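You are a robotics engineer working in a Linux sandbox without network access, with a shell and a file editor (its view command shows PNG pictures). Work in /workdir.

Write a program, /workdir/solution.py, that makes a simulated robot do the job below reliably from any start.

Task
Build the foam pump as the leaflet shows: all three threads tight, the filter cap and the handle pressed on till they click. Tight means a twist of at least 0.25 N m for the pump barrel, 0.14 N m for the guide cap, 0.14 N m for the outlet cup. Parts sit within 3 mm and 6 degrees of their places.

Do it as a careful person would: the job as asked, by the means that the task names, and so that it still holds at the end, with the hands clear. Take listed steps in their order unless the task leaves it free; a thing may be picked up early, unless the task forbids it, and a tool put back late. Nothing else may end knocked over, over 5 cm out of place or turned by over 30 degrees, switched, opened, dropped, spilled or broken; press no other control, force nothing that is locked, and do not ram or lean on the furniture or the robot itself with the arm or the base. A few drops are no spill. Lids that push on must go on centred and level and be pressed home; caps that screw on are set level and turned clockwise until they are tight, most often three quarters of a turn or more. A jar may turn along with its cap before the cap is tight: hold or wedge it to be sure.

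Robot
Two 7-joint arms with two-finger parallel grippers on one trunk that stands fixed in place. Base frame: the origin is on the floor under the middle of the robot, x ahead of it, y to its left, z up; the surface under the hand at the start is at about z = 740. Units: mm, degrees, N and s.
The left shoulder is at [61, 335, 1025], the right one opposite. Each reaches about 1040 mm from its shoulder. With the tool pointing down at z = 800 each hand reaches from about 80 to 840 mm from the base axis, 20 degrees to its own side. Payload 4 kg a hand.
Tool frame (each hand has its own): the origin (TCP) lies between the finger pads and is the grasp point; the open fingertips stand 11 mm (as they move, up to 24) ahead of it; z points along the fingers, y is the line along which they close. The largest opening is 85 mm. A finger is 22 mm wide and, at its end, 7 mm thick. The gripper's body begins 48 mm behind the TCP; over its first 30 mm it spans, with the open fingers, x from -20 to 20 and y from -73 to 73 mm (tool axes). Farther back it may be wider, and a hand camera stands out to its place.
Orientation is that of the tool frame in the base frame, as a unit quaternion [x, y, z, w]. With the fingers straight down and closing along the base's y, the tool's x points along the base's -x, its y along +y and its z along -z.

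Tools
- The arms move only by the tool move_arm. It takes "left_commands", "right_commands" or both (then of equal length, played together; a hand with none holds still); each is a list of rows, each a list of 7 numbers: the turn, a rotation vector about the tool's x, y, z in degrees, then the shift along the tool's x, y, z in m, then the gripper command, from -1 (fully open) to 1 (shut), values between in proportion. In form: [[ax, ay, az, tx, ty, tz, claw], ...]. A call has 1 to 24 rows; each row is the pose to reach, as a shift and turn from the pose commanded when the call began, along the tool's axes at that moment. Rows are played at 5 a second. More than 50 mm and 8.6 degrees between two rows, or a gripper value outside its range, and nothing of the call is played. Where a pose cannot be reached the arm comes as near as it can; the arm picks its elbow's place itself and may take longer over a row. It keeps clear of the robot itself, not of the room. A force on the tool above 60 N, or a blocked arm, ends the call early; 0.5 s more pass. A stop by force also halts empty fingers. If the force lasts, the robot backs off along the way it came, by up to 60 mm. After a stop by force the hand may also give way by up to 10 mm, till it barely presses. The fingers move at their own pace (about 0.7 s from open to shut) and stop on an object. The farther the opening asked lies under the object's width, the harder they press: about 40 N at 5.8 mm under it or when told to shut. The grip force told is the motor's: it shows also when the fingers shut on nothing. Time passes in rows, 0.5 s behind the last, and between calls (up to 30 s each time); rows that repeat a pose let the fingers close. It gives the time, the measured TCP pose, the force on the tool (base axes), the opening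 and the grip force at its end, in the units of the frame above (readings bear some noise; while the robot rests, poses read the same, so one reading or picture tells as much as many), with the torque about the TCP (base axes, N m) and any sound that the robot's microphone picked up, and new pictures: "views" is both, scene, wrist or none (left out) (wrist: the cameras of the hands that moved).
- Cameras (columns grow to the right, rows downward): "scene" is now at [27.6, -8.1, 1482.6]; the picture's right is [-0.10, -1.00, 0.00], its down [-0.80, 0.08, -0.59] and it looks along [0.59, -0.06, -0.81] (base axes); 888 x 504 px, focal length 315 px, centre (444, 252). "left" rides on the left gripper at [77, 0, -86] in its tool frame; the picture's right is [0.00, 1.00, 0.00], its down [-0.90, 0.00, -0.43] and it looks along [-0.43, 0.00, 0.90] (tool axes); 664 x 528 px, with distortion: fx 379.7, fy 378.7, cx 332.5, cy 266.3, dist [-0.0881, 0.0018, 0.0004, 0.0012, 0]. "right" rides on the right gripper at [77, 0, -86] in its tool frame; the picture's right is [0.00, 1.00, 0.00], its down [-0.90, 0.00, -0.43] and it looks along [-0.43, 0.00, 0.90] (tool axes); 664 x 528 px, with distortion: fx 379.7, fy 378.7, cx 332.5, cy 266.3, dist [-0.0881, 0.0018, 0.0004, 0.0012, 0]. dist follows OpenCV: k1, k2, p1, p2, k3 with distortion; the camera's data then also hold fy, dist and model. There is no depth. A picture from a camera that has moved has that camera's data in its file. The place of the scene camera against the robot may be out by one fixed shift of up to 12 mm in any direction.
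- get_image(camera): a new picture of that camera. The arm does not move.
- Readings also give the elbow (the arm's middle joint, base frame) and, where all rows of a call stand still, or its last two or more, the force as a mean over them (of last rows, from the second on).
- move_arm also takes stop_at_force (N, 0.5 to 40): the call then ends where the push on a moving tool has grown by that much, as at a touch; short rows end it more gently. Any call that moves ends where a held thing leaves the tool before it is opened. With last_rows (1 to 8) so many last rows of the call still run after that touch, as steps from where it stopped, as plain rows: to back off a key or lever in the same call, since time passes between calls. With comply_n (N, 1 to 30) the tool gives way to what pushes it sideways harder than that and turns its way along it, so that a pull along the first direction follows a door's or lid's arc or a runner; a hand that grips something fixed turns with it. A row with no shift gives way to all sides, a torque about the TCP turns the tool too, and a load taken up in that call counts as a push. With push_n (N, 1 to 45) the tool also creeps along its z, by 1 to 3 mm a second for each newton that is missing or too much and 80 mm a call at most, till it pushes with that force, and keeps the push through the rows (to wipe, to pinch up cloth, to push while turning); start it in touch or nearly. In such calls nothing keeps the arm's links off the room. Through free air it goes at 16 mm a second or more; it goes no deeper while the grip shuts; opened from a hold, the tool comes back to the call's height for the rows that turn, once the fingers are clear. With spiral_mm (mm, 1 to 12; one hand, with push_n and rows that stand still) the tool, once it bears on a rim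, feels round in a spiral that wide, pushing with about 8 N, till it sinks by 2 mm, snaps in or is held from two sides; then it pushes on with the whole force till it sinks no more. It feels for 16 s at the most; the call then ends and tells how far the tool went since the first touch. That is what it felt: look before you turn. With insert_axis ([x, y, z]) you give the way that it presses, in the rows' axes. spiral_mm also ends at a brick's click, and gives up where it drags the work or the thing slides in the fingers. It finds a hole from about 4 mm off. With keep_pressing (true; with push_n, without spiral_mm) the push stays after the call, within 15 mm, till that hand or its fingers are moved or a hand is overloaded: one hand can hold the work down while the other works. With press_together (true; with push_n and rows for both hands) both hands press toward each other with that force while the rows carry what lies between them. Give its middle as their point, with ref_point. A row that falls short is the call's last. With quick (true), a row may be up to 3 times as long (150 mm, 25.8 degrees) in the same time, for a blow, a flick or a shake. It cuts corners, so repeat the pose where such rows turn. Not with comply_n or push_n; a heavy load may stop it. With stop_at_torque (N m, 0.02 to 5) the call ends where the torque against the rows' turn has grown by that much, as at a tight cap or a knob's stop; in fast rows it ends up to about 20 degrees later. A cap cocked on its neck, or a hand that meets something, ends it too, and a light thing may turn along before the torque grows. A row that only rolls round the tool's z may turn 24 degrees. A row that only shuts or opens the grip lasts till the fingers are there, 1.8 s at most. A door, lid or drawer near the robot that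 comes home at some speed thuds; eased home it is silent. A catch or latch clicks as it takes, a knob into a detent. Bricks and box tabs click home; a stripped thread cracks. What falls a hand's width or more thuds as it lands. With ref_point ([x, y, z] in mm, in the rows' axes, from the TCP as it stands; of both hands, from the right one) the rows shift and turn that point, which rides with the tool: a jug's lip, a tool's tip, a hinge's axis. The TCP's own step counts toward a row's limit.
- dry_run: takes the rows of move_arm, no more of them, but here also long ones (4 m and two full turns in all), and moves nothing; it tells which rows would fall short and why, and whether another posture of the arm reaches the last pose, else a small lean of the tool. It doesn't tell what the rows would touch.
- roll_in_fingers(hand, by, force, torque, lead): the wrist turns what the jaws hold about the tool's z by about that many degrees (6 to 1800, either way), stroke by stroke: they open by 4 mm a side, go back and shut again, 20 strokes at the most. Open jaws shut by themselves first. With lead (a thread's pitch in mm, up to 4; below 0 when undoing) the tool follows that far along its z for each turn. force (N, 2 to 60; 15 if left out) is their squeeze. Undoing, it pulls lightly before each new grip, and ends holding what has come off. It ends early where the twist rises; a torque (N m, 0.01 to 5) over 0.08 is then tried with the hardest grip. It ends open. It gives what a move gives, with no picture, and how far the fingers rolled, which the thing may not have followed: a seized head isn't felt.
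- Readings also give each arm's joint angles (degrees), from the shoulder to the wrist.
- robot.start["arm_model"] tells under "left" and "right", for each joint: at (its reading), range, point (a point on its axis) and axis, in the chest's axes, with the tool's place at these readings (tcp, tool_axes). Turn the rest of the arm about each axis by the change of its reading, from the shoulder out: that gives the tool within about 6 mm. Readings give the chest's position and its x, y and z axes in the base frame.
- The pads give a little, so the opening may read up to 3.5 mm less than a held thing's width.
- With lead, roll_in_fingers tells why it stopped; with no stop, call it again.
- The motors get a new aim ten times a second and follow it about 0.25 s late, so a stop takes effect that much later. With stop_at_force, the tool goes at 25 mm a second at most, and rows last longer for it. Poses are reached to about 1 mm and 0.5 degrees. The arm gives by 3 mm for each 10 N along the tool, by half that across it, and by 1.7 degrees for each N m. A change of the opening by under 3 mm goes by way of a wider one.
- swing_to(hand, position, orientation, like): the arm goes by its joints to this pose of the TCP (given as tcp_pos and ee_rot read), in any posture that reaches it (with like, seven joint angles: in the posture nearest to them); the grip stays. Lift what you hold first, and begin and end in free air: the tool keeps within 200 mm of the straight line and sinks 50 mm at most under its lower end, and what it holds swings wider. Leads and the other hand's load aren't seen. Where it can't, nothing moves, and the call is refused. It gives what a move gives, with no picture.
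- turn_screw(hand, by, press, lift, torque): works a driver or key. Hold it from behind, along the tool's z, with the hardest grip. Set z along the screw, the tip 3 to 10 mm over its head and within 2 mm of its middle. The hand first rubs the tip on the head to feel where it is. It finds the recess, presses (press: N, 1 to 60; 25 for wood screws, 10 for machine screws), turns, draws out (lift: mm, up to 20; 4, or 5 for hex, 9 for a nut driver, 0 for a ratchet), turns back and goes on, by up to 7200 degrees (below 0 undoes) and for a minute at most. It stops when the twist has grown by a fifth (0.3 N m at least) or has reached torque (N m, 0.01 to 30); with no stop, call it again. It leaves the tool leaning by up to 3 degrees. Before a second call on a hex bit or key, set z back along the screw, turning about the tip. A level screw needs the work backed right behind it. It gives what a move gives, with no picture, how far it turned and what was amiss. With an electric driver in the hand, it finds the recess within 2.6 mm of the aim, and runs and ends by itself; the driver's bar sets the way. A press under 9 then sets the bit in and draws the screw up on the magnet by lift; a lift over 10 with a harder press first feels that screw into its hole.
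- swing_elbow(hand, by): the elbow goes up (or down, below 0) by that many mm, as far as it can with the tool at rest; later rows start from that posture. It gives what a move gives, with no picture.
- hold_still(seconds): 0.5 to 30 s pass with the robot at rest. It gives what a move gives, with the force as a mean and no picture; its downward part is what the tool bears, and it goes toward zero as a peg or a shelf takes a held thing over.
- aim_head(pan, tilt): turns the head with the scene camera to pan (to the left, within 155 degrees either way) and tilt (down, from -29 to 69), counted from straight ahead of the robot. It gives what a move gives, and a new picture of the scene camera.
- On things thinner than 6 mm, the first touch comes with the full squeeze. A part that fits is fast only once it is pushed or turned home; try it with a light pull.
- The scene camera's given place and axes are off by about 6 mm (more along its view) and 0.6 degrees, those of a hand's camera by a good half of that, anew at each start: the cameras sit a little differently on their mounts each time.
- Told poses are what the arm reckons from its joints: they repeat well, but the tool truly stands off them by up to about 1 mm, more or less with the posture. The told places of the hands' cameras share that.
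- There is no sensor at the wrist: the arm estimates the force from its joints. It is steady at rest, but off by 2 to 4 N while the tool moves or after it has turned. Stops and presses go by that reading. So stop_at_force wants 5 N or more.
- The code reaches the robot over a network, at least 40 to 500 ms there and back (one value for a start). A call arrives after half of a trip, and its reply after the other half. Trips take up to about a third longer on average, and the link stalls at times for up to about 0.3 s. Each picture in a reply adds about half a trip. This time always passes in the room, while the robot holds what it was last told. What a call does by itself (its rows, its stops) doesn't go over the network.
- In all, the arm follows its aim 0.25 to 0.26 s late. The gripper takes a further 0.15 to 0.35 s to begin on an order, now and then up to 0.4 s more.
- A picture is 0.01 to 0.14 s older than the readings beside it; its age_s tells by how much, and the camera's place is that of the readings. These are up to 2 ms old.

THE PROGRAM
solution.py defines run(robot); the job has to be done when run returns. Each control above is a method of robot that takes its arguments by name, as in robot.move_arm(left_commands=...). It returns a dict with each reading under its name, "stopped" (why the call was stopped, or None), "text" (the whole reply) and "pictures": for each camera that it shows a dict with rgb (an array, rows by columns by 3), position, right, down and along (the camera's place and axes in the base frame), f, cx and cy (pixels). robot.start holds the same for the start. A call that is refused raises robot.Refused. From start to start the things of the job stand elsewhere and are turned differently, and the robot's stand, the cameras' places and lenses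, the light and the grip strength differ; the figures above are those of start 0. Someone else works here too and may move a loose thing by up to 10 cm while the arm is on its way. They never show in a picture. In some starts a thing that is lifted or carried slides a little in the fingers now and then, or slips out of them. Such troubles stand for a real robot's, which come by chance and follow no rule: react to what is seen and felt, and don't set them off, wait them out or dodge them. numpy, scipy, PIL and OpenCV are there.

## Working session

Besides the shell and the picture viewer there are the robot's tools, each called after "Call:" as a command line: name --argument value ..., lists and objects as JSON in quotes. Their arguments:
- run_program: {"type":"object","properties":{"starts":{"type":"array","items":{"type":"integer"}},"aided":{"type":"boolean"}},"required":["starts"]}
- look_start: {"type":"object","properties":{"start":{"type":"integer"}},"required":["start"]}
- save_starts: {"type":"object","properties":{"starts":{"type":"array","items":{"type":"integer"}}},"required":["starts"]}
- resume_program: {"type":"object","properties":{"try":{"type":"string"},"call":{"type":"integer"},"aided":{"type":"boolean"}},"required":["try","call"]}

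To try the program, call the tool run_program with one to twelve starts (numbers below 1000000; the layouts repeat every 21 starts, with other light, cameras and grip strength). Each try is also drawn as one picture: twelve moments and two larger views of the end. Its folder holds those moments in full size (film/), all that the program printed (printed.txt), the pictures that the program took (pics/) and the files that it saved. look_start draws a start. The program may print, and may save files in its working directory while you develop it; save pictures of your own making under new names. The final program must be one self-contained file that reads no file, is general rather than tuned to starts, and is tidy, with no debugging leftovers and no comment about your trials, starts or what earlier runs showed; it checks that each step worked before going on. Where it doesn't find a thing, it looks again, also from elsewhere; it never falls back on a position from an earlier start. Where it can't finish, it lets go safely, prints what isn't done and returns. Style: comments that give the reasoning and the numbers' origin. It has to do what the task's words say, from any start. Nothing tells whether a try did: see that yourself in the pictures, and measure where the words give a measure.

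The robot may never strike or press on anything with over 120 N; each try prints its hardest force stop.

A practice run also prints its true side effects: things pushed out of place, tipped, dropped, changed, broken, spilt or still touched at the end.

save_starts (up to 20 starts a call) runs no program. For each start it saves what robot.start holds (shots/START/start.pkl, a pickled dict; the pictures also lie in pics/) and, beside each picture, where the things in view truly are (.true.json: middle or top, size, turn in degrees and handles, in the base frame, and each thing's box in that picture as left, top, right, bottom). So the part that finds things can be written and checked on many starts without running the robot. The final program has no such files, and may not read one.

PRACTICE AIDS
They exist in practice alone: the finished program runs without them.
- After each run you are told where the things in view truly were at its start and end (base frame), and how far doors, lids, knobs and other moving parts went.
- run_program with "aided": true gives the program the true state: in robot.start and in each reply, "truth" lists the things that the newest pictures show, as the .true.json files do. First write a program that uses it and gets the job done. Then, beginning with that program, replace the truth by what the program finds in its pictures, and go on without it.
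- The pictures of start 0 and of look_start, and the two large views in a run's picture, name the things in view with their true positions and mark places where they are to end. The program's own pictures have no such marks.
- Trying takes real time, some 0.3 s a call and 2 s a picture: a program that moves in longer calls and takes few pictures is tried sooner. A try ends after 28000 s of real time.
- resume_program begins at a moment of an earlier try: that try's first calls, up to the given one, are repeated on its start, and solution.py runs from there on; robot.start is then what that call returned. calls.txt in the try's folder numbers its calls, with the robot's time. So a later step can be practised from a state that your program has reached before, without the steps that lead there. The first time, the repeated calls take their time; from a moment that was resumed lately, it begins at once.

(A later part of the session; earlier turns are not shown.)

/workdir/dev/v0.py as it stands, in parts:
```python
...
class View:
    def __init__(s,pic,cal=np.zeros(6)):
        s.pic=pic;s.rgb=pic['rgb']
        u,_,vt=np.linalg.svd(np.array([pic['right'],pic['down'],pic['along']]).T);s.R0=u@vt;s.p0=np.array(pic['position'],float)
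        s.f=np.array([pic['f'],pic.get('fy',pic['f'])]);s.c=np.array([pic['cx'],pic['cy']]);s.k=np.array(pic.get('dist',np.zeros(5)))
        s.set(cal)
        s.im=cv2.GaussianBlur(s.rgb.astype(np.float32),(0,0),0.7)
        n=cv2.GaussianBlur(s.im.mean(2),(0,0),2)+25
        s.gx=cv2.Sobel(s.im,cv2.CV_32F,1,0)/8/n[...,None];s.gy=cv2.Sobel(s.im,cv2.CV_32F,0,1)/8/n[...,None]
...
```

View /tmp/m.png

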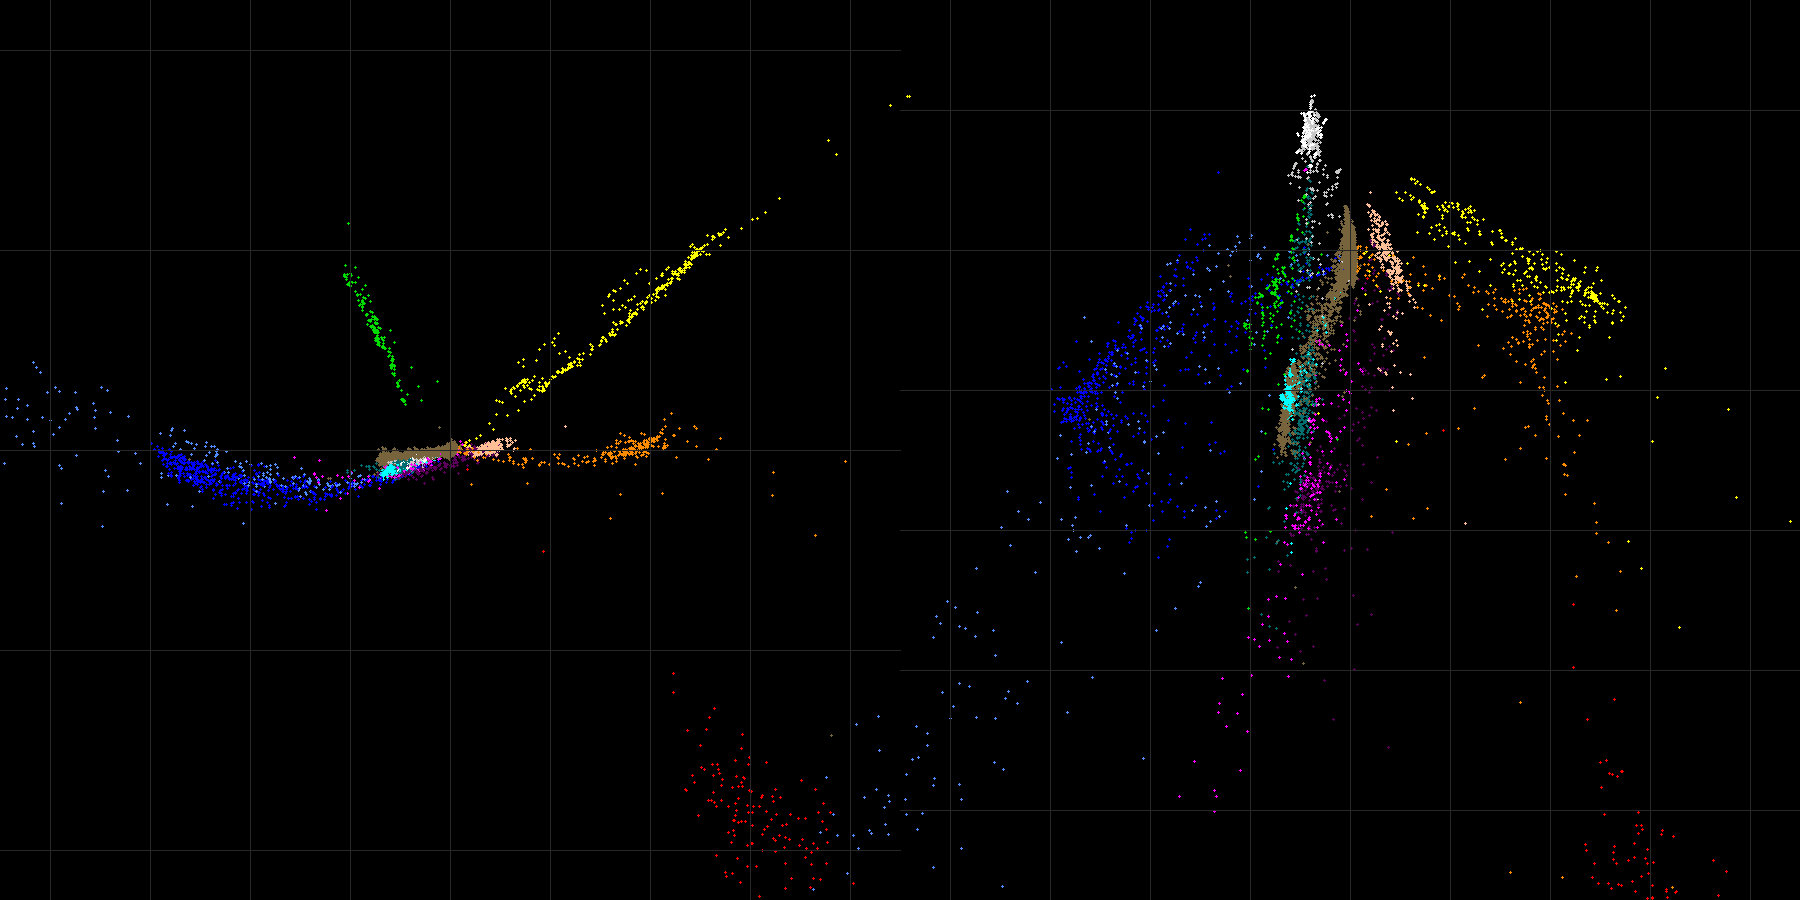

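View /tmp/a.png

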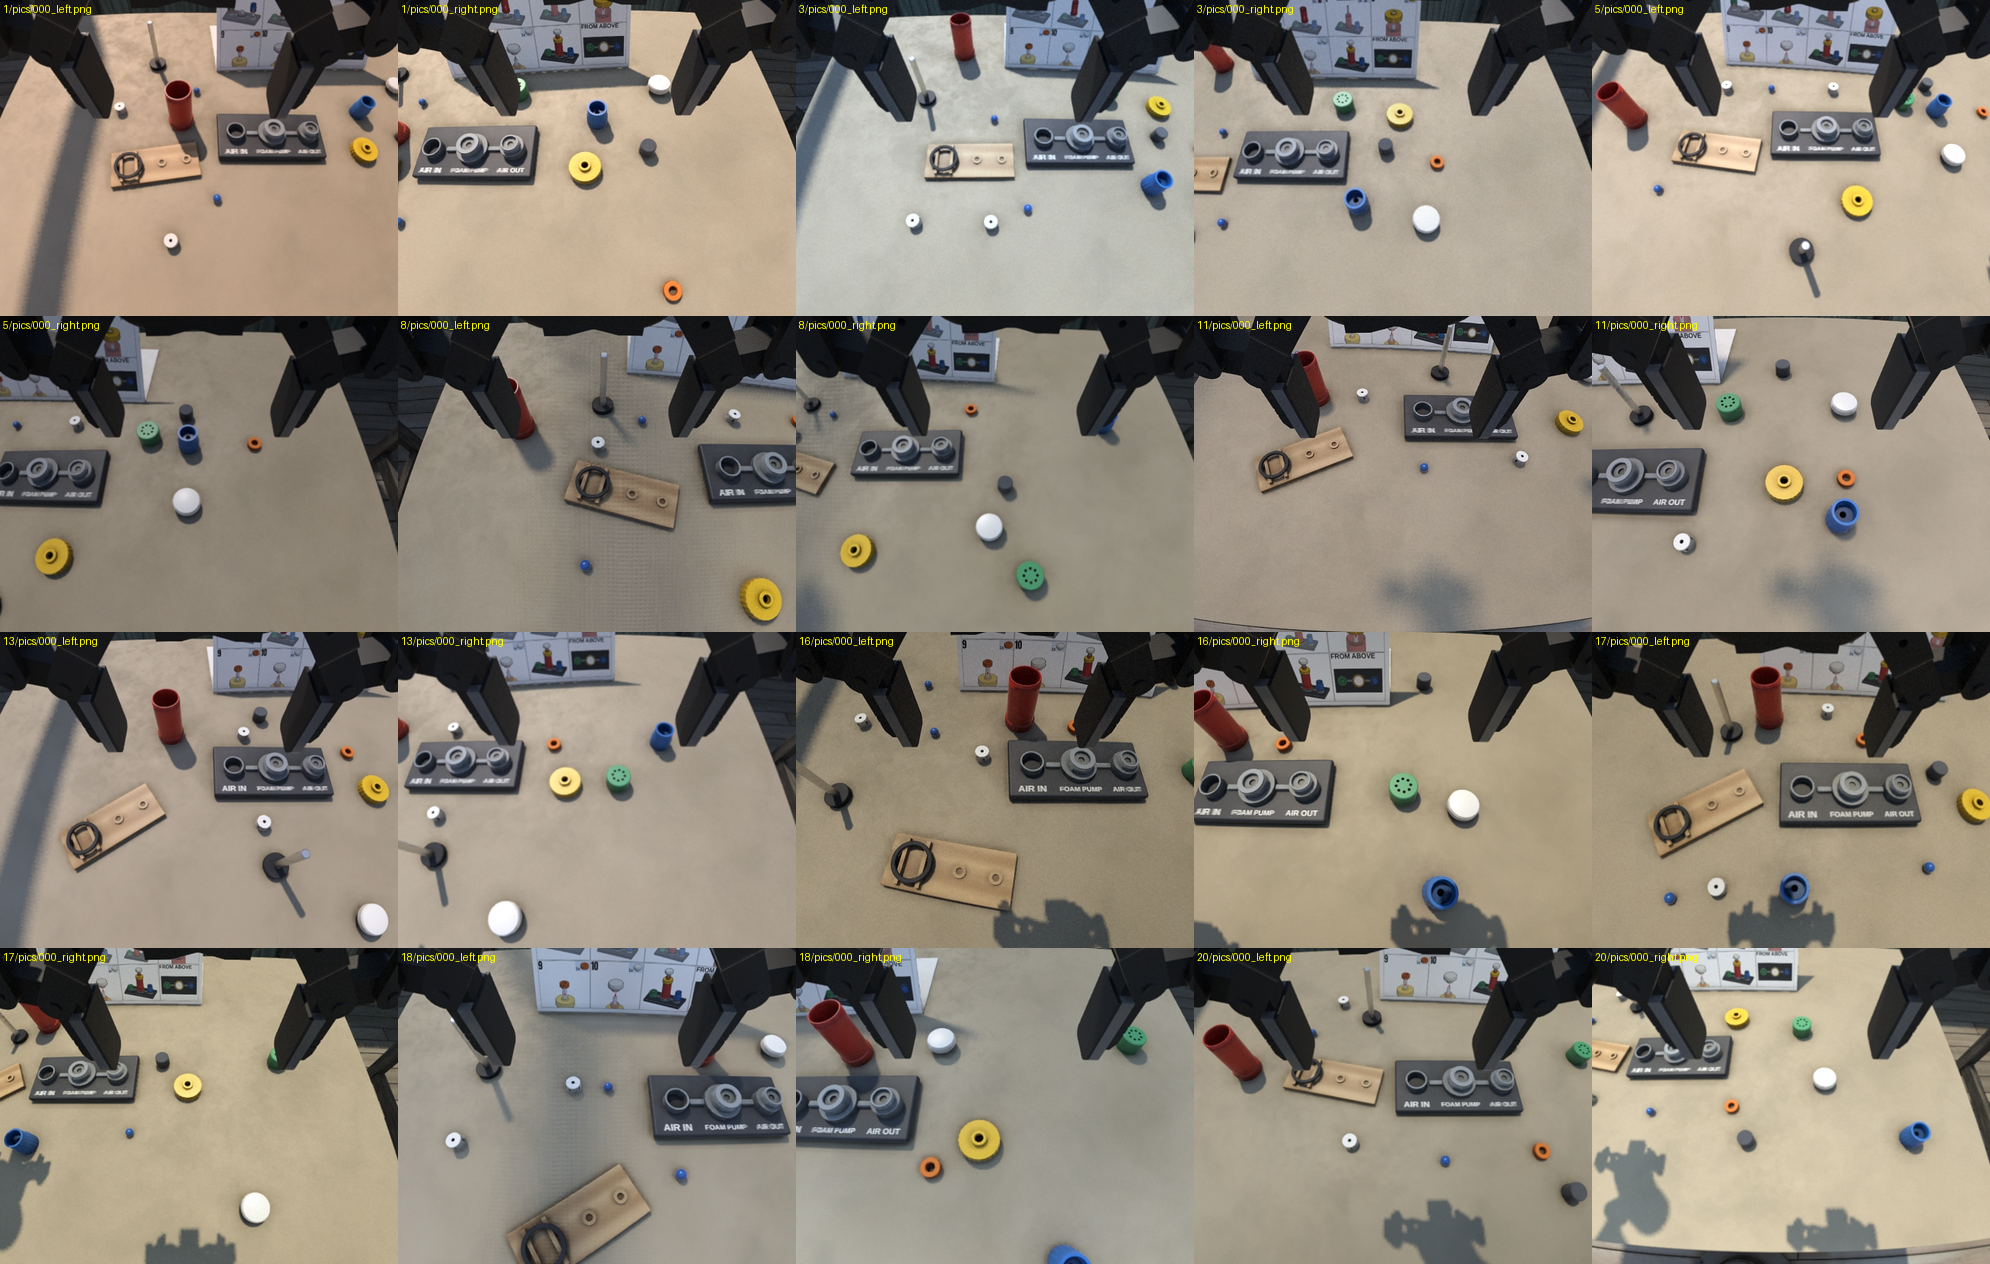

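```bash
cd /workdir/dev; cat > p1_shapes.py <<'EOF'
"""Build the foam pump in the order of its leaflet.

Every part is a turned shape, so it is found by its colour and then placed to a fraction of a
millimetre by laying its outline on the edges of a hand camera's picture. Each part is looked at
just before it is gripped, again in the fingers together with its seat, and once more when it is
in place. Units are mm, degrees and N; poses are 4 x 4 matrices in the base frame.
"""
import itertools

import cv2
import numpy as np
from scipy.ndimage import maximum_filter, maximum_filter1d
from scipy.spatial.transform import Rotation


class Trouble(Exception):
    """A step did not work; it may be tried again after a new look."""


# ------------------------------------------------------------------------------------- poses

UP = np.array([0.0, 0.0, 1.0])
FINGERS_DOWN = np.diag([-1.0, 1.0, -1.0])


def pose(position=(0, 0, 0), rotation=np.eye(3)):
    matrix = np.eye(4)
    matrix[:3, :3], matrix[:3, 3] = rotation, position
    return matrix


def turn(yaw, tilt=0.0, lean=0.0):
    return Rotation.from_euler("ZYX", [yaw, tilt, lean], degrees=True).as_matrix()


def attitude(yaw, tilt=0.0, lean=0.0):
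    """Tool axes. At yaw 0 the camera is on the robot's side; a tilt above 0 lifts the camera."""
    return turn(yaw, tilt, lean) @ FINGERS_DOWN


def nudge(six):
    """The pose made of a shift and a rotation vector."""
    return pose(six[:3], cv2.Rodrigues(np.radians(np.asarray(six[3:], float)))[0])


def shifted(matrix, by):
    return pose(matrix[:3, 3] + by, matrix[:3, :3])


def inverse(matrix):
    return pose(-matrix[:3, :3].T @ matrix[:3, 3], matrix[:3, :3].T)


def carry(matrix, points):
    return points @ matrix[:3, :3].T + matrix[:3, 3]


def length(vectors):
    return np.linalg.norm(vectors, axis=-1)


def unit(vectors):
    return vectors / (length(vectors)[..., None] + 1e-9)


def slant(matrix):
    """The angle between a thing's axis and the vertical."""
    return np.degrees(np.arccos(np.clip(matrix[2, 2], -1, 1)))


def steps(reach, step):
    count = int(round(reach / step))
    return np.arange(-count, count + 1) * float(step)


# ------------------------------------------------------------------------------------ shapes

class Turned:
    """A body of revolution about z, given by the corners (radius, height) of its section."""
    CELL = 0.2

    def __init__(self, *section):
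        self.section = np.array(section, float)
        self.radius, self.height = self.section.max(axis=0)
        # The section as a bitmap, a little shrunk so that a surface does not hide itself.
        cells = np.zeros((int(self.height / self.CELL) + 9, int(self.radius / self.CELL) + 9), np.uint8)
        cv2.fillPoly(cells, [np.round(self.section / self.CELL).astype(np.int32) + (0, 4)], 1)
        self.cells = cv2.erode(cells, np.ones((3, 3), np.uint8)).astype(bool)
        self.sides = list(zip(self.section, np.roll(self.section, -1, axis=0)))

    @staticmethod
    def circle(radius, height, spacing):
        angle = np.linspace(0, 2 * np.pi, max(8, int(2 * np.pi * radius / spacing)), endpoint=False)
        cos, sin = np.cos(angle), np.sin(angle)
        return np.c_[radius * cos, radius * sin, height + 0 * cos], np.c_[-sin, cos, 0 * cos]

    def edges(self, eye, spacing):
        """Points and directions of the rims, and of the lines where the walls turn out of sight."""
        found = [self.circle(r, z, spacing) for r, z in self.section if r > 0]
        for (r0, z0), (r1, z1) in self.sides:
            if abs(z1 - z0) < 2 * spacing or min(r0, r1) == 0:
                continue
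            cosine = (r0 + (r1 - r0) / (z1 - z0) * (eye[2] - z0)) / (np.hypot(*eye[:2]) + 1e-6)
            for sign in (-1, 1) if abs(cosine) < 1 else ():
                angle = np.arctan2(eye[1], eye[0]) + sign * np.arccos(cosine)
                a, b = (np.array([r * np.cos(angle), r * np.sin(angle), z]) for r, z in ((r0, z0), (r1, z1)))
                found.append(line(a, b, spacing))
        return tuple(np.vstack(column) for column in zip(*found))

    def skin(self, spacing):
        """Points spread over the surface."""
        rings = [line(np.r_[a, 0], np.r_[b, 0], spacing)[0] for a, b in self.sides if max(a[0], b[0]) > 0]
        return np.vstack([self.circle(r, z, spacing)[0] for r, z, _ in np.vstack(rings)])

    def hides(self, points, eye):
        """Which points the body hides from the eye, by stepping along each line of sight."""
        sight = unit(eye - points)
        middle, reach = UP * self.height / 2, np.hypot(self.radius, self.height / 2)
        nearest = ((middle - points) * sight).sum(axis=1)
        near = (length(points + nearest[:, None] * sight - middle) < reach) & (nearest > -reach)
        along = np.maximum(nearest[near] - reach, 0.7)[:, None] + np.arange(0, 2 * reach, 0.9)
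        walk = points[near, None] + along[..., None] * sight[near, None]
        rows = np.clip(walk[..., 2] / self.CELL + 4.5, 0, len(self.cells) - 1).astype(int)
        columns = np.minimum(np.hypot(walk[..., 0], walk[..., 1]) / self.CELL + 0.5, self.cells.shape[1] - 1)
        hidden = np.zeros(len(points), bool)
        hidden[near] = self.cells[rows, columns.astype(int)].any(axis=1)
        return hidden

    def gap(self, points):
        """Distance of the points from the enclosing cylinder, below 0 inside."""
        out = np.c_[np.hypot(points[:, 0], points[:, 1]) - self.radius,
                    np.abs(points[:, 2] - self.height / 2) - self.height / 2]
        return length(np.maximum(out, 0)) + np.minimum(out.max(axis=1), 0)


class Ball(Turned):
    def __init__(self, radius):
        angle = np.linspace(0, np.pi, 13)
        super().__init__(*zip(np.round(radius * np.sin(angle), 3), radius - radius * np.cos(angle)))

    def edges(self, eye, spacing):
        sight = unit(eye - UP * self.radius)
        across = unit(np.cross(sight, [0.6, 0.8, 0.0]))
        axes = np.array([across, np.cross(sight, across), sight])
        points, directions = self.circle(self.radius, 0, spacing / 2)
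        return points @ axes + UP * self.radius, directions @ axes


class Block:
    """A box between two corners."""

    def __init__(self, low, high):
        self.low, self.high = np.minimum(low, high).astype(float), np.maximum(low, high).astype(float)

    def edges(self, eye, spacing):
        """The border of the top face."""
        (x0, y0, _), (x1, y1, z) = self.low, self.high
        corners = np.array([[x0, y0, z], [x1, y0, z], [x1, y1, z], [x0, y1, z]])
        found = [line(a, b, 2 * spacing) for a, b in zip(corners, np.roll(corners, -1, axis=0))]
        return tuple(np.vstack(column) for column in zip(*found))

    def skin(self, spacing):
        ticks = [np.linspace(a, b, 2 + int((b - a) / spacing)) for a, b in zip(self.low, self.high)]
        grid = np.stack(np.meshgrid(*ticks), axis=-1).reshape(-1, 3)
        return grid[((grid == self.low) | (grid == self.high)).any(axis=1)]

    def hides(self, points, eye):
        sight = unit(eye - points) + 1e-9
        a, b = (self.low + 0.2 - points) / sight, (self.high - 0.2 - points) / sight
        enter = np.maximum(np.minimum(a, b).max(axis=1), 0.7)
        return enter < np.minimum(np.maximum(a, b).min(axis=1), length(eye - points))

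    def gap(self, points):
        out = np.maximum(self.low - points, points - self.high)
        return length(np.maximum(out, 0)) + np.minimum(out.max(axis=1), 0)


def line(a, b, spacing):
    count = max(1, int(length(b - a) / spacing))
    return a + (np.arange(count)[:, None] + 0.5) / count * (b - a), np.tile(unit(b - a), (count, 1))


# A "solid" is a list of (shape, pose) pairs.

def placed(solid, matrix):
    return [(shape, matrix @ local) for shape, local in solid]


def gap(solid, points):
    """The least distance between the points and the solid."""
    return min((shape.gap(carry(inverse(at), points)).min() for shape, at in solid), default=np.inf)


def finger_tip(opening):
    """How far the fingertips stand ahead of the TCP: 11 mm when open, and they swing forward on
    links of 57.5 mm to 24 mm when shut."""
    return np.sqrt(57.5 ** 2 - (opening / 2 - 5.5) ** 2) - 33


def hand_solid(opening, whole=False):
    """The fingers in the tool frame; if whole, also the body, the wrist and the camera.
    Sizes are those of the robot's description, filled in from side views of the hand."""
    y, tip = opening / 2, finger_tip(opening)
    blocks = [Block((-20, -40, -80), (20, 40, -48))]
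    for s in (-1, 1):
        blocks += [Block((-11, s * y, tip - 38), (11, s * (y + 7.5), tip)),
                   Block((-7.5, s * (y + 7), tip - 38), (7.5, s * (y + 15), tip - 6)),
                   Block((-19, s * y, -60), (19, s * (y + 30), tip - 38)),
                   Block((-19, s * 20, -80), (19, s * 73, -40))]
    if whole:
        blocks += [Block((-42, -42, -330), (42, 42, -70)), Block((-62, -22, -135), (0, 22, -85)),
                   Block((58, -20, -120), (100, 20, -74)), Block((0, -50, -195), (75, 50, -145))]
    return [(block, pose()) for block in blocks]
EOF
cat > p2_parts.py <<'EOF'


# ---------------------------------------------------------------------------------- the pump

class Kind:
    """A kind of part. Its section is measured from close pictures, its foot at height 0.

    width and tips: the diameter that the fingers grip, and how far over the foot their tips stand.
    face: inner radius, outer radius and height of the coloured ring that shows from above.
    """

    def __init__(self, name, colour, width, tips, face, shape, either_way=False):
        self.name, self.colour, self.width, self.tips, self.face = name, colour, width, tips, face
        self.shape, self.either_way = shape, either_way
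        self.solid = [(shape, pose())]


MARBLE = Kind("marble", "blue", 16, 3.5, (0, 8, 8), Ball(8), either_way=True)
CAGE = Kind("valve cage", "white", 24, 8.5, (3, 12, 19.4), Turned(
    (9.5, 0), (11.5, 0), (12, 0.6), (12, 19.4), (2.8, 19.4), (2.8, 17), (9, 17)))
FILTER = Kind("air filter", "grey", 30, 13, (0, 15, 26), Turned(
    (0, 0), (14, 0), (15, 1), (15, 25), (14, 26), (0, 26)), either_way=True)
SEAL = Kind("barrel seal", "black", 57, -1, (22.5, 28.5, 5), Turned(
    (22.5, 0), (28.5, 0), (28.5, 5), (22.5, 5)), either_way=True)
FILTER_CAP = Kind("filter cap", "green", 45, 10, (0, 22.5, 30), Turned(
    (19.8, 0), (22.5, 0), (22.5, 28.5), (21, 30), (0, 30), (0, 27), (19.8, 27)))
CUP = Kind("outlet cup", "blue", 36.6, 31, (0, 18.3, 47), Turned(
    (17.5, 0), (20.6, 0), (20.6, 27), (18.3, 31), (18.3, 47), (14.8, 47), (14.8, 30), (4.5, 30),
    (4.5, 27), (17.5, 27)))
BARREL = Kind("pump barrel", "red", 50.6, 75, (0, 25.3, 105), Turned(
    (23, 0), (27.7, 0), (27.7, 15), (25.3, 18), (25.3, 104.5), (22.5, 105)))
PISTON = Kind("piston", "black", 12, 95, (6, 21.5, 12), Turned(
    (0, 0), (21.5, 0), (21.5, 12), (6, 12), (6, 124), (5.2, 125), (0, 125)))
GUIDE_CAP = Kind("guide cap", "yellow", 58.2, 3, (7, 29, 16), Turned(
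    (26, 0), (29, 0), (29, 16), (10.5, 16), (10.5, 21), (9.5, 22), (6.6, 22), (6.6, 13), (26, 13)))
BUFFER = Kind("rubber buffer", "orange", 27.5, 2.5, (7, 13.7, 10.5), Turned(
    (6.7, 0), (13.7, 0), (13.7, 9.5), (12.7, 10.5), (8, 10.5), (6.7, 9.2)), either_way=True)
HANDLE = Kind("pump handle", "white", 48, 10, (0, 23, 26), Turned(
    (6.5, 0), (12, 0), (12.5, 8), (24, 13), (24, 22.5), (20.5, 27), (0, 27), (0, 20), (6.5, 20)))

# The base: a plate with its three stations along x, seen from the robot AIR IN on the left.
PLATE_TOP = 14
INLET, MIDDLE, OUTLET = -78, 0, 78
PLATE = Block((-115, -55, 0), (115, 55, PLATE_TOP))
STATIONS = {
    INLET: Turned((15.7, 14), (19.2, 14), (19.2, 32), (15.7, 32)),
    MIDDLE: Turned((0, 14), (30.1, 14), (30.1, 26), (21.7, 26), (20.6, 44), (12.8, 42), (12.8, 37.6),
                   (5.35, 37.6), (5.35, 32), (0, 32)),
    OUTLET: Turned((0, 14), (22.2, 14), (22.2, 32), (16.7, 32), (15.5, 45), (12.8, 43), (12.8, 38.6),
                   (5.35, 38.6), (5.35, 33), (0, 33))}
BASE = [(PLATE, pose())] + [(shape, pose((x, 0, 0))) for x, shape in STATIONS.items()]
EOF
cat > p3_vision.py <<'EOF'


# ---------------------------------------------------------------------------------- pictures

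def told_pose(picture):
    u, _, vt = np.linalg.svd(np.array([picture["right"], picture["down"], picture["along"]]).T)
    return pose(picture["position"], u @ vt)


class View:
    """One picture with its camera. own: what rides with the camera and hides things (the fingers)."""

    def __init__(self, picture, correction, own):
        self.told, self.own = told_pose(picture), own
        self.correct(correction)
        self.focal = np.array([picture["f"], picture.get("fy", picture["f"])])
        self.centre = np.array([picture["cx"], picture["cy"]])
        self.dist = np.array(picture.get("dist", np.zeros(5)), float)
        self.size = np.array(picture["rgb"].shape[1::-1])
        self.rgb = cv2.GaussianBlur(picture["rgb"].astype(np.float32), (0, 0), 0.7)
        self.slopes = {}

    def correct(self, correction):
        self.pose = self.told @ correction
        self.eye = self.pose[:3, 3]

    def project(self, points):
        local = (points - self.eye) @ self.pose[:3, :3]
        depth = np.maximum(local[..., 2], 1.0)
        # Beyond 1.3 the lens polynomial would fold points back into the picture.
        x, y = np.clip(local[..., 0] / depth, -1.6, 1.6), np.clip(local[..., 1] / depth, -1.3, 1.3)
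        k1, k2, p1, p2, k3 = self.dist
        rr = x * x + y * y
        scale = 1 + rr * (k1 + rr * (k2 + rr * k3))
        bent = [x * scale + 2 * p1 * x * y + p2 * (rr + 2 * x * x), y * scale + p1 * (rr + 2 * y * y) + 2 * p2 * x * y]
        return np.stack(bent, axis=-1) * self.focal + self.centre

    def normals(self, points, directions):
        along = unit(self.project(points + 0.1 * directions) - self.project(points))
        return np.stack([along[..., 1], -along[..., 0]], axis=-1)

    def pixel_size(self, point):
        return length(point - self.eye) / self.focal[0]

    def sees(self, points, solid=()):
        pixels = self.project(points)
        seen = ((pixels > 3) & (pixels < self.size - 4)).all(axis=1)
        for shape, at in list(solid) + self.own:
            back = inverse(at)
            seen[seen] = ~shape.hides(carry(back, points[seen]), carry(back, self.eye))
        return seen

    def outline(self, solid, others=(), spacing=2.5):
        """The visible edge points of a solid and their directions; spacing is in pixels."""
        points, directions = [], []
        for shape, at in solid:
            local, along = shape.edges(carry(inverse(at), self.eye), spacing * self.pixel_size(at[:3, 3]))
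            points.append(carry(at, local))
            directions.append(along @ at[:3, :3].T)
        points, directions = np.vstack(points), np.vstack(directions)
        seen = self.sees(points, list(solid) + list(others))
        return points[seen], directions[seen]

    def edge(self, pixels, normals, blur=0):
        """Strength of an edge with these normals: the colour's slope across it less that along it,
        relative to the brightness there, so that an edge counts alike in sun and shade."""
        if blur not in self.slopes:
            rgb = cv2.GaussianBlur(self.rgb, (0, 0), blur) if blur else self.rgb
            level = cv2.GaussianBlur(rgb.mean(axis=2), (0, 0), 2 + blur)[..., None] + 25
            self.slopes[blur] = [cv2.Sobel(rgb, cv2.CV_32F, *order) * (1 + blur / 2) / (8 * level)
                                 for order in ((1, 0), (0, 1))]
        gx, gy = (sample(slope, pixels) for slope in self.slopes[blur])
        nx, ny = normals[..., :1], normals[..., 1:]
        return np.maximum(length(gx * nx + gy * ny) - length(gx * ny - gy * nx), 0)

    def match(self, points, directions, width):
        """For each point the clearest edge within some widths (pixels) along its normal."""
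        pixels, normals = self.project(points), self.normals(points, directions)
        offsets = steps(3 * width, 0.5)
        edge = self.edge(pixels[:, None] + offsets[:, None] * normals[:, None], normals[:, None])
        before, here, after = edge[:, :-2], edge[:, 1:-1], edge[:, 2:]
        peak = here * (here > before) * (here >= after)
        best = (peak / (peak + 0.03) * np.exp(-0.5 * (offsets[1:-1] / width) ** 2)).argmax(axis=1)
        at = np.arange(len(points)), best
        bend = np.minimum(before[at] - 2 * here[at] + after[at], -1e-9)
        offset = offsets[best + 1] + np.clip(0.25 * (before[at] - after[at]) / bend, -0.5, 0.5)
        # Grain gives slopes of about 0.005; twice that is taken for an edge.
        weight = np.where(peak[at] > 0.01, peak[at] / (peak[at] + 0.02), 0)
        return pixels + offset[:, None] * normals, normals, weight


def sample(image, pixels):
    flat = pixels.reshape(-1, 2).astype(np.float32)
    padded = np.vstack([flat, np.zeros((1024 - len(flat) % 1024, 2), np.float32)]).reshape(-1, 1024, 2)
    values = cv2.remap(image, padded, None, cv2.INTER_LINEAR)
    return values.reshape(-1, *image.shape[2:])[:len(flat)].reshape(pixels.shape[:-1] + image.shape[2:])


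def solve(misfit, start, spread, weight, width):
    """Robust least squares: misfit(x) is in pixels, and x is drawn to 0 with the given spread."""
    x, free = np.array(start, float), np.flatnonzero(spread)
    prior = 1 / np.asarray(spread, float)[free] ** 2
    error = misfit(x)
    slope = np.array([(misfit(x + 0.01 * np.eye(len(x))[i]) - error) / 0.01 for i in free]).T
    for _ in range(4):
        trust = weight / (1 + (error / (0.6 * width)) ** 2)
        step = -np.linalg.solve(slope.T @ (trust[:, None] * slope) + np.diag(prior),
                                slope.T @ (trust * error) + prior * x[free])
        x[free] += step
        error = error + slope @ step
    return x, error


def refine(views, solid, frame, spread, others=(), widths=(2.0, 1.4, 1.0)):
    """Lay a solid (given in frame) on the pictures' edges by moving the frame along and about its
    own axes, as far as spread allows. Returns the frame and the share of the outline that fits."""
    x = np.zeros(6)
    for width in widths:
        now, seen = frame @ nudge(x), []
        for view in views:
            points, directions = view.outline(placed(solid, now), others)
            if len(points) >= 12:
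                seen.append((view, carry(inverse(now), points), *view.match(points, directions, width)))
        if not seen:
            return frame, 0.0

        def misfit(trial):
            return np.concatenate([((view.project(carry(frame @ nudge(trial), points)) - pixels) * normals).sum(axis=1)
                                   for view, points, pixels, normals, _ in seen])

        weight = np.concatenate([entry[-1] for entry in seen])
        x, error = solve(misfit, x, spread, weight, width)
    return frame @ nudge(x), float(np.mean((weight > 0) & (np.abs(error) < 0.9)))


def search(views, solid, frame, shifts, others=(), blur=0):
    """How well the outline meets edges (0 to 1) for each shift of the frame, in base axes."""
    total, count = np.zeros(len(shifts)), 0
    for view in views:
        points, directions = view.outline(placed(solid, frame), others, spacing=4 + blur)
        if len(points) >= 8:
            edge = view.edge(view.project(points + shifts[:, None]), view.normals(points, directions), blur)
            total += (edge / (edge + 0.04)).sum(axis=1)
            count += len(points)
    return total / max(count, 20)


def grid(reach, step, first=(1, 0, 0), second=(0, 1, 0)):
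    a, b = np.meshgrid(steps(reach, step), steps(reach, step))
    near = np.hypot(a, b) <= reach + step / 2
    return a[near][:, None] * np.array(first, float) + b[near][:, None] * np.array(second, float)


def best_frame(views, solid, frames, shifts, others=(), blur=0):
    """The best of the frames at its best shift, and its score."""
    scores = np.array([search(views, solid, frame, shifts, others, blur) for frame in frames])
    i, j = np.unravel_index(scores.argmax(), scores.shape)
    return shifted(frames[i], shifts[j]), scores[i, j]
EOF
cat > t_common.py <<'EOF'
import pickle,glob,json,sys,time,os
for f in sorted(glob.glob('/workdir/dev/p[0-9]_*.py')): exec(compile(open(f).read(),f,'exec'))
np.set_printoptions(suppress=True,precision=2,linewidth=200)
def overlay(view,solid,others=(),size=300,label='',pad=12,scale=None):
    P,D=view.outline(solid,others,spacing=3)
    if len(P)==0: return np.zeros((size,size,3),np.uint8)
    uv=view.project(P);c=(uv.min(0)+uv.max(0))/2;h=(uv.max(0)-uv.min(0)).max()/2+pad;s=size/(2*h)
    M=np.array([[s,0,size/2-s*c[0]],[0,s,size/2-s*c[1]]])
    im=cv2.warpAffine((255*(view.rgb/255)**.75).astype(np.uint8),M,(size,size),flags=cv2.INTER_CUBIC)
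    for p in (uv-c)*s+size/2: cv2.circle(im,(int(p[0]*8),int(p[1]*8)),5,(255,0,255),-1,cv2.LINE_AA,3)
    im=np.ascontiguousarray(im[::-1,::-1]);cv2.putText(im,label,(3,14),0,.45,(255,255,0));return im
def sheet(ims,cols,out='/tmp/m.png'):
    ims=list(ims)
    while len(ims)%cols: ims.append(ims[0]*0)
    cv2.imwrite(out,np.vstack([np.hstack(ims[i:i+cols]) for i in range(0,len(ims),cols)])[...,::-1])
EOF
cat > t1.py <<'EOF'
exec(open('t_common.py').read())
S=pickle.load(open('../runs/005_start6/shots.pkl','rb'))
x=np.load('cal6L.npy');x[:3]+=1.4*np.array([0,-.43,-.9]);cal={'left':nudge(x[:6]),'right':np.eye(4)}
P={'cage':(CAGE,414,13),'seal':(SEAL,565,249),'piston':(PISTON,546,391),'barrel':(BARREL,715,69),'buffer':(BUFFER,611,-237),'guide':(GUIDE_CAP,487,3),'handle':(HANDLE,705,-172),'cup':(CUP,589,-476),'fcap':(FILTER_CAP,726,-48)}
ims=[]
for n,(k,px,py) in P.items():
    ss=[s for s in S if s['tag'] in(n+'_a',n+'_b')];h=ss[0]['hand']
    V=[View(s['pic'],cal[h],placed(hand_solid(85),pose(*s['poses'][h]))) for s in ss]
    t=time.time()
    f=pose((px,py,758 if n=='seal' else 740))
    f,sc=best_frame(V,k.solid,[shifted(f,UP*z) for z in(-4,-2,0,2,4)],grid(6,.7))
    f,q=refine(V,k.solid,f,[3,3,3,0,0,0])
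    print(n,f[:3,3],round(sc,2),round(q,2),round(time.time()-t,2))
    ims.append(overlay(V[1],placed(k.solid,f),size=480,label=n))
V=[View(s['pic'],cal['left'],placed(hand_solid(85),pose(*s['poses']['left']))) for s in S if s['tag'].startswith('base')]
f,q=refine(V,BASE,pose((604.6,-51,740),turn(-89.7)),[3,3,3,0,0,1]);print(f[:3,3],q)
ims+=[overlay(V[1],placed(BASE[i:i+1],f),size=480) for i in(0,2,3)]
sheet(ims,4)
EOF
python3 t1.py
```

```text
cage [413.42  12.13 737.21] 0.71 0.67 0.11
seal [564.34 248.29 756.23] 0.72 0.61 0.17
piston [544.63 390.79 737.99] 0.64 0.75 0.12
barrel [714.09  68.1  736.96] 0.68 0.63 0.2
buffer [ 612.56 -238.64  745.93] 0.5 0.39 0.12
guide [486.21   1.01 747.25] 0.46 0.52 0.18
handle [ 709.45 -173.92  741.87] 0.33 0.38 0.14
cup [ 586.84 -477.9   749.7 ] 0.46 0.65 0.18
fcap [723.63 -50.36 747.66] 0.49 0.93 0.14
[604.57 -51.57 738.52] 0.4525688641287527
```

View /tmp/m.png

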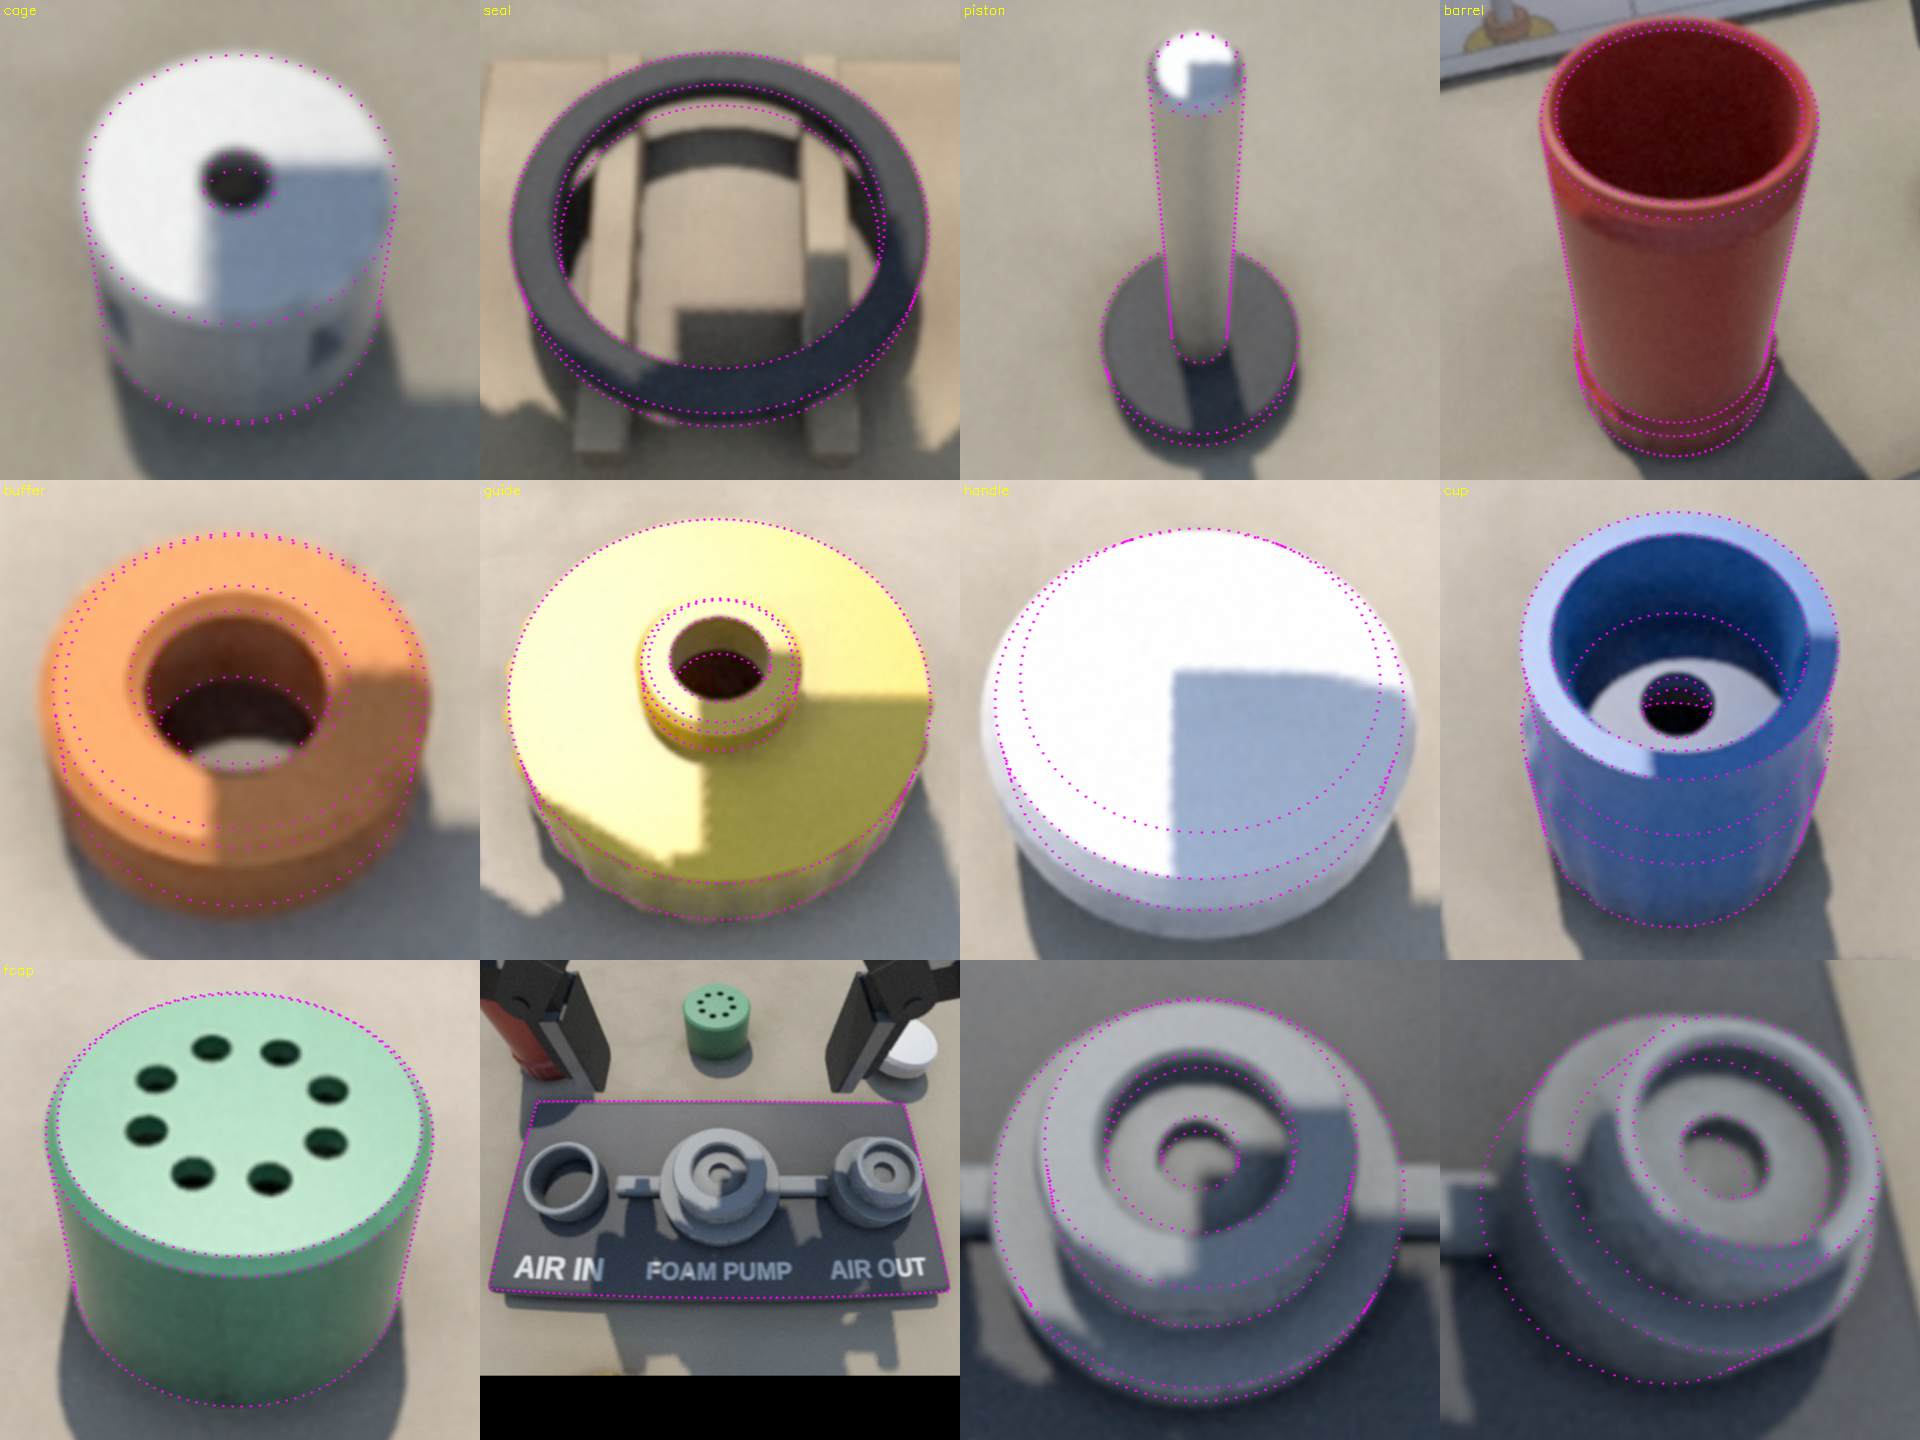

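```bash
cd /workdir/dev; cat > t2.py <<'EOF'
exec(open('t_common.py').read())
S=pickle.load(open('../runs/005_start6/shots.pkl','rb'))
x=np.load('cal6L.npy');x[:3]-=1.4*np.array([0,-.43,-.9]);cal=nudge(x[:6])
ss=[s for s in S if s['tag'].startswith('base')]
Ms=[inverse(pose(*s['poses']['left']))@told_pose(s['pic']) for s in ss]
M=pose(np.mean([m[:3,3] for m in Ms],0),Rotation.from_matrix([m[:3,:3] for m in Ms]).mean().as_matrix());print(M,np.std([m[:3,3] for m in Ms],0))
s=[s for s in S if s['tag']=='piston_a'][0];print(s['w'])
v=View(s['pic'],cal,[]);T=v.told@inverse(M)
ims=[]
for sg in(-1,1):
    c=v.project(carry(T,np.array([0,sg*46,-5.])));sc=6;size=900
    A=np.array([[sc,0,size/2-sc*c[0]],[0,sc,size/2-sc*c[1]]])
    im=cv2.warpAffine((255*(v.rgb/255)**.5).astype(np.uint8),A,(size,size),flags=cv2.INTER_CUBIC)
    cs=list(itertools.product((-11,11),(sg*42.6,sg*49.6),(-26.5,11)))
    for a,b in itertools.combinations(cs,2):
        if (np.array(a)!=b).sum()==1:
            for p in (v.project(carry(T,line(np.array(a),np.array(b),1)[0]))-c)*sc+size/2: cv2.circle(im,(int(p[0]),int(p[1])),1,(255,0,255),-1)
    ims.append(im)
sheet(ims,2)
EOF
python3 t2.py
```

```text
[[  0.    -0.9   -0.43  76.98]
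 [  1.    -0.     0.    -0.08]
 [ -0.    -0.43   0.9  -86.78]
 [  0.     0.     0.     1.  ]] [0.24 0.28 0.09]
{'left': 85.3, 'right': 85.3}
```

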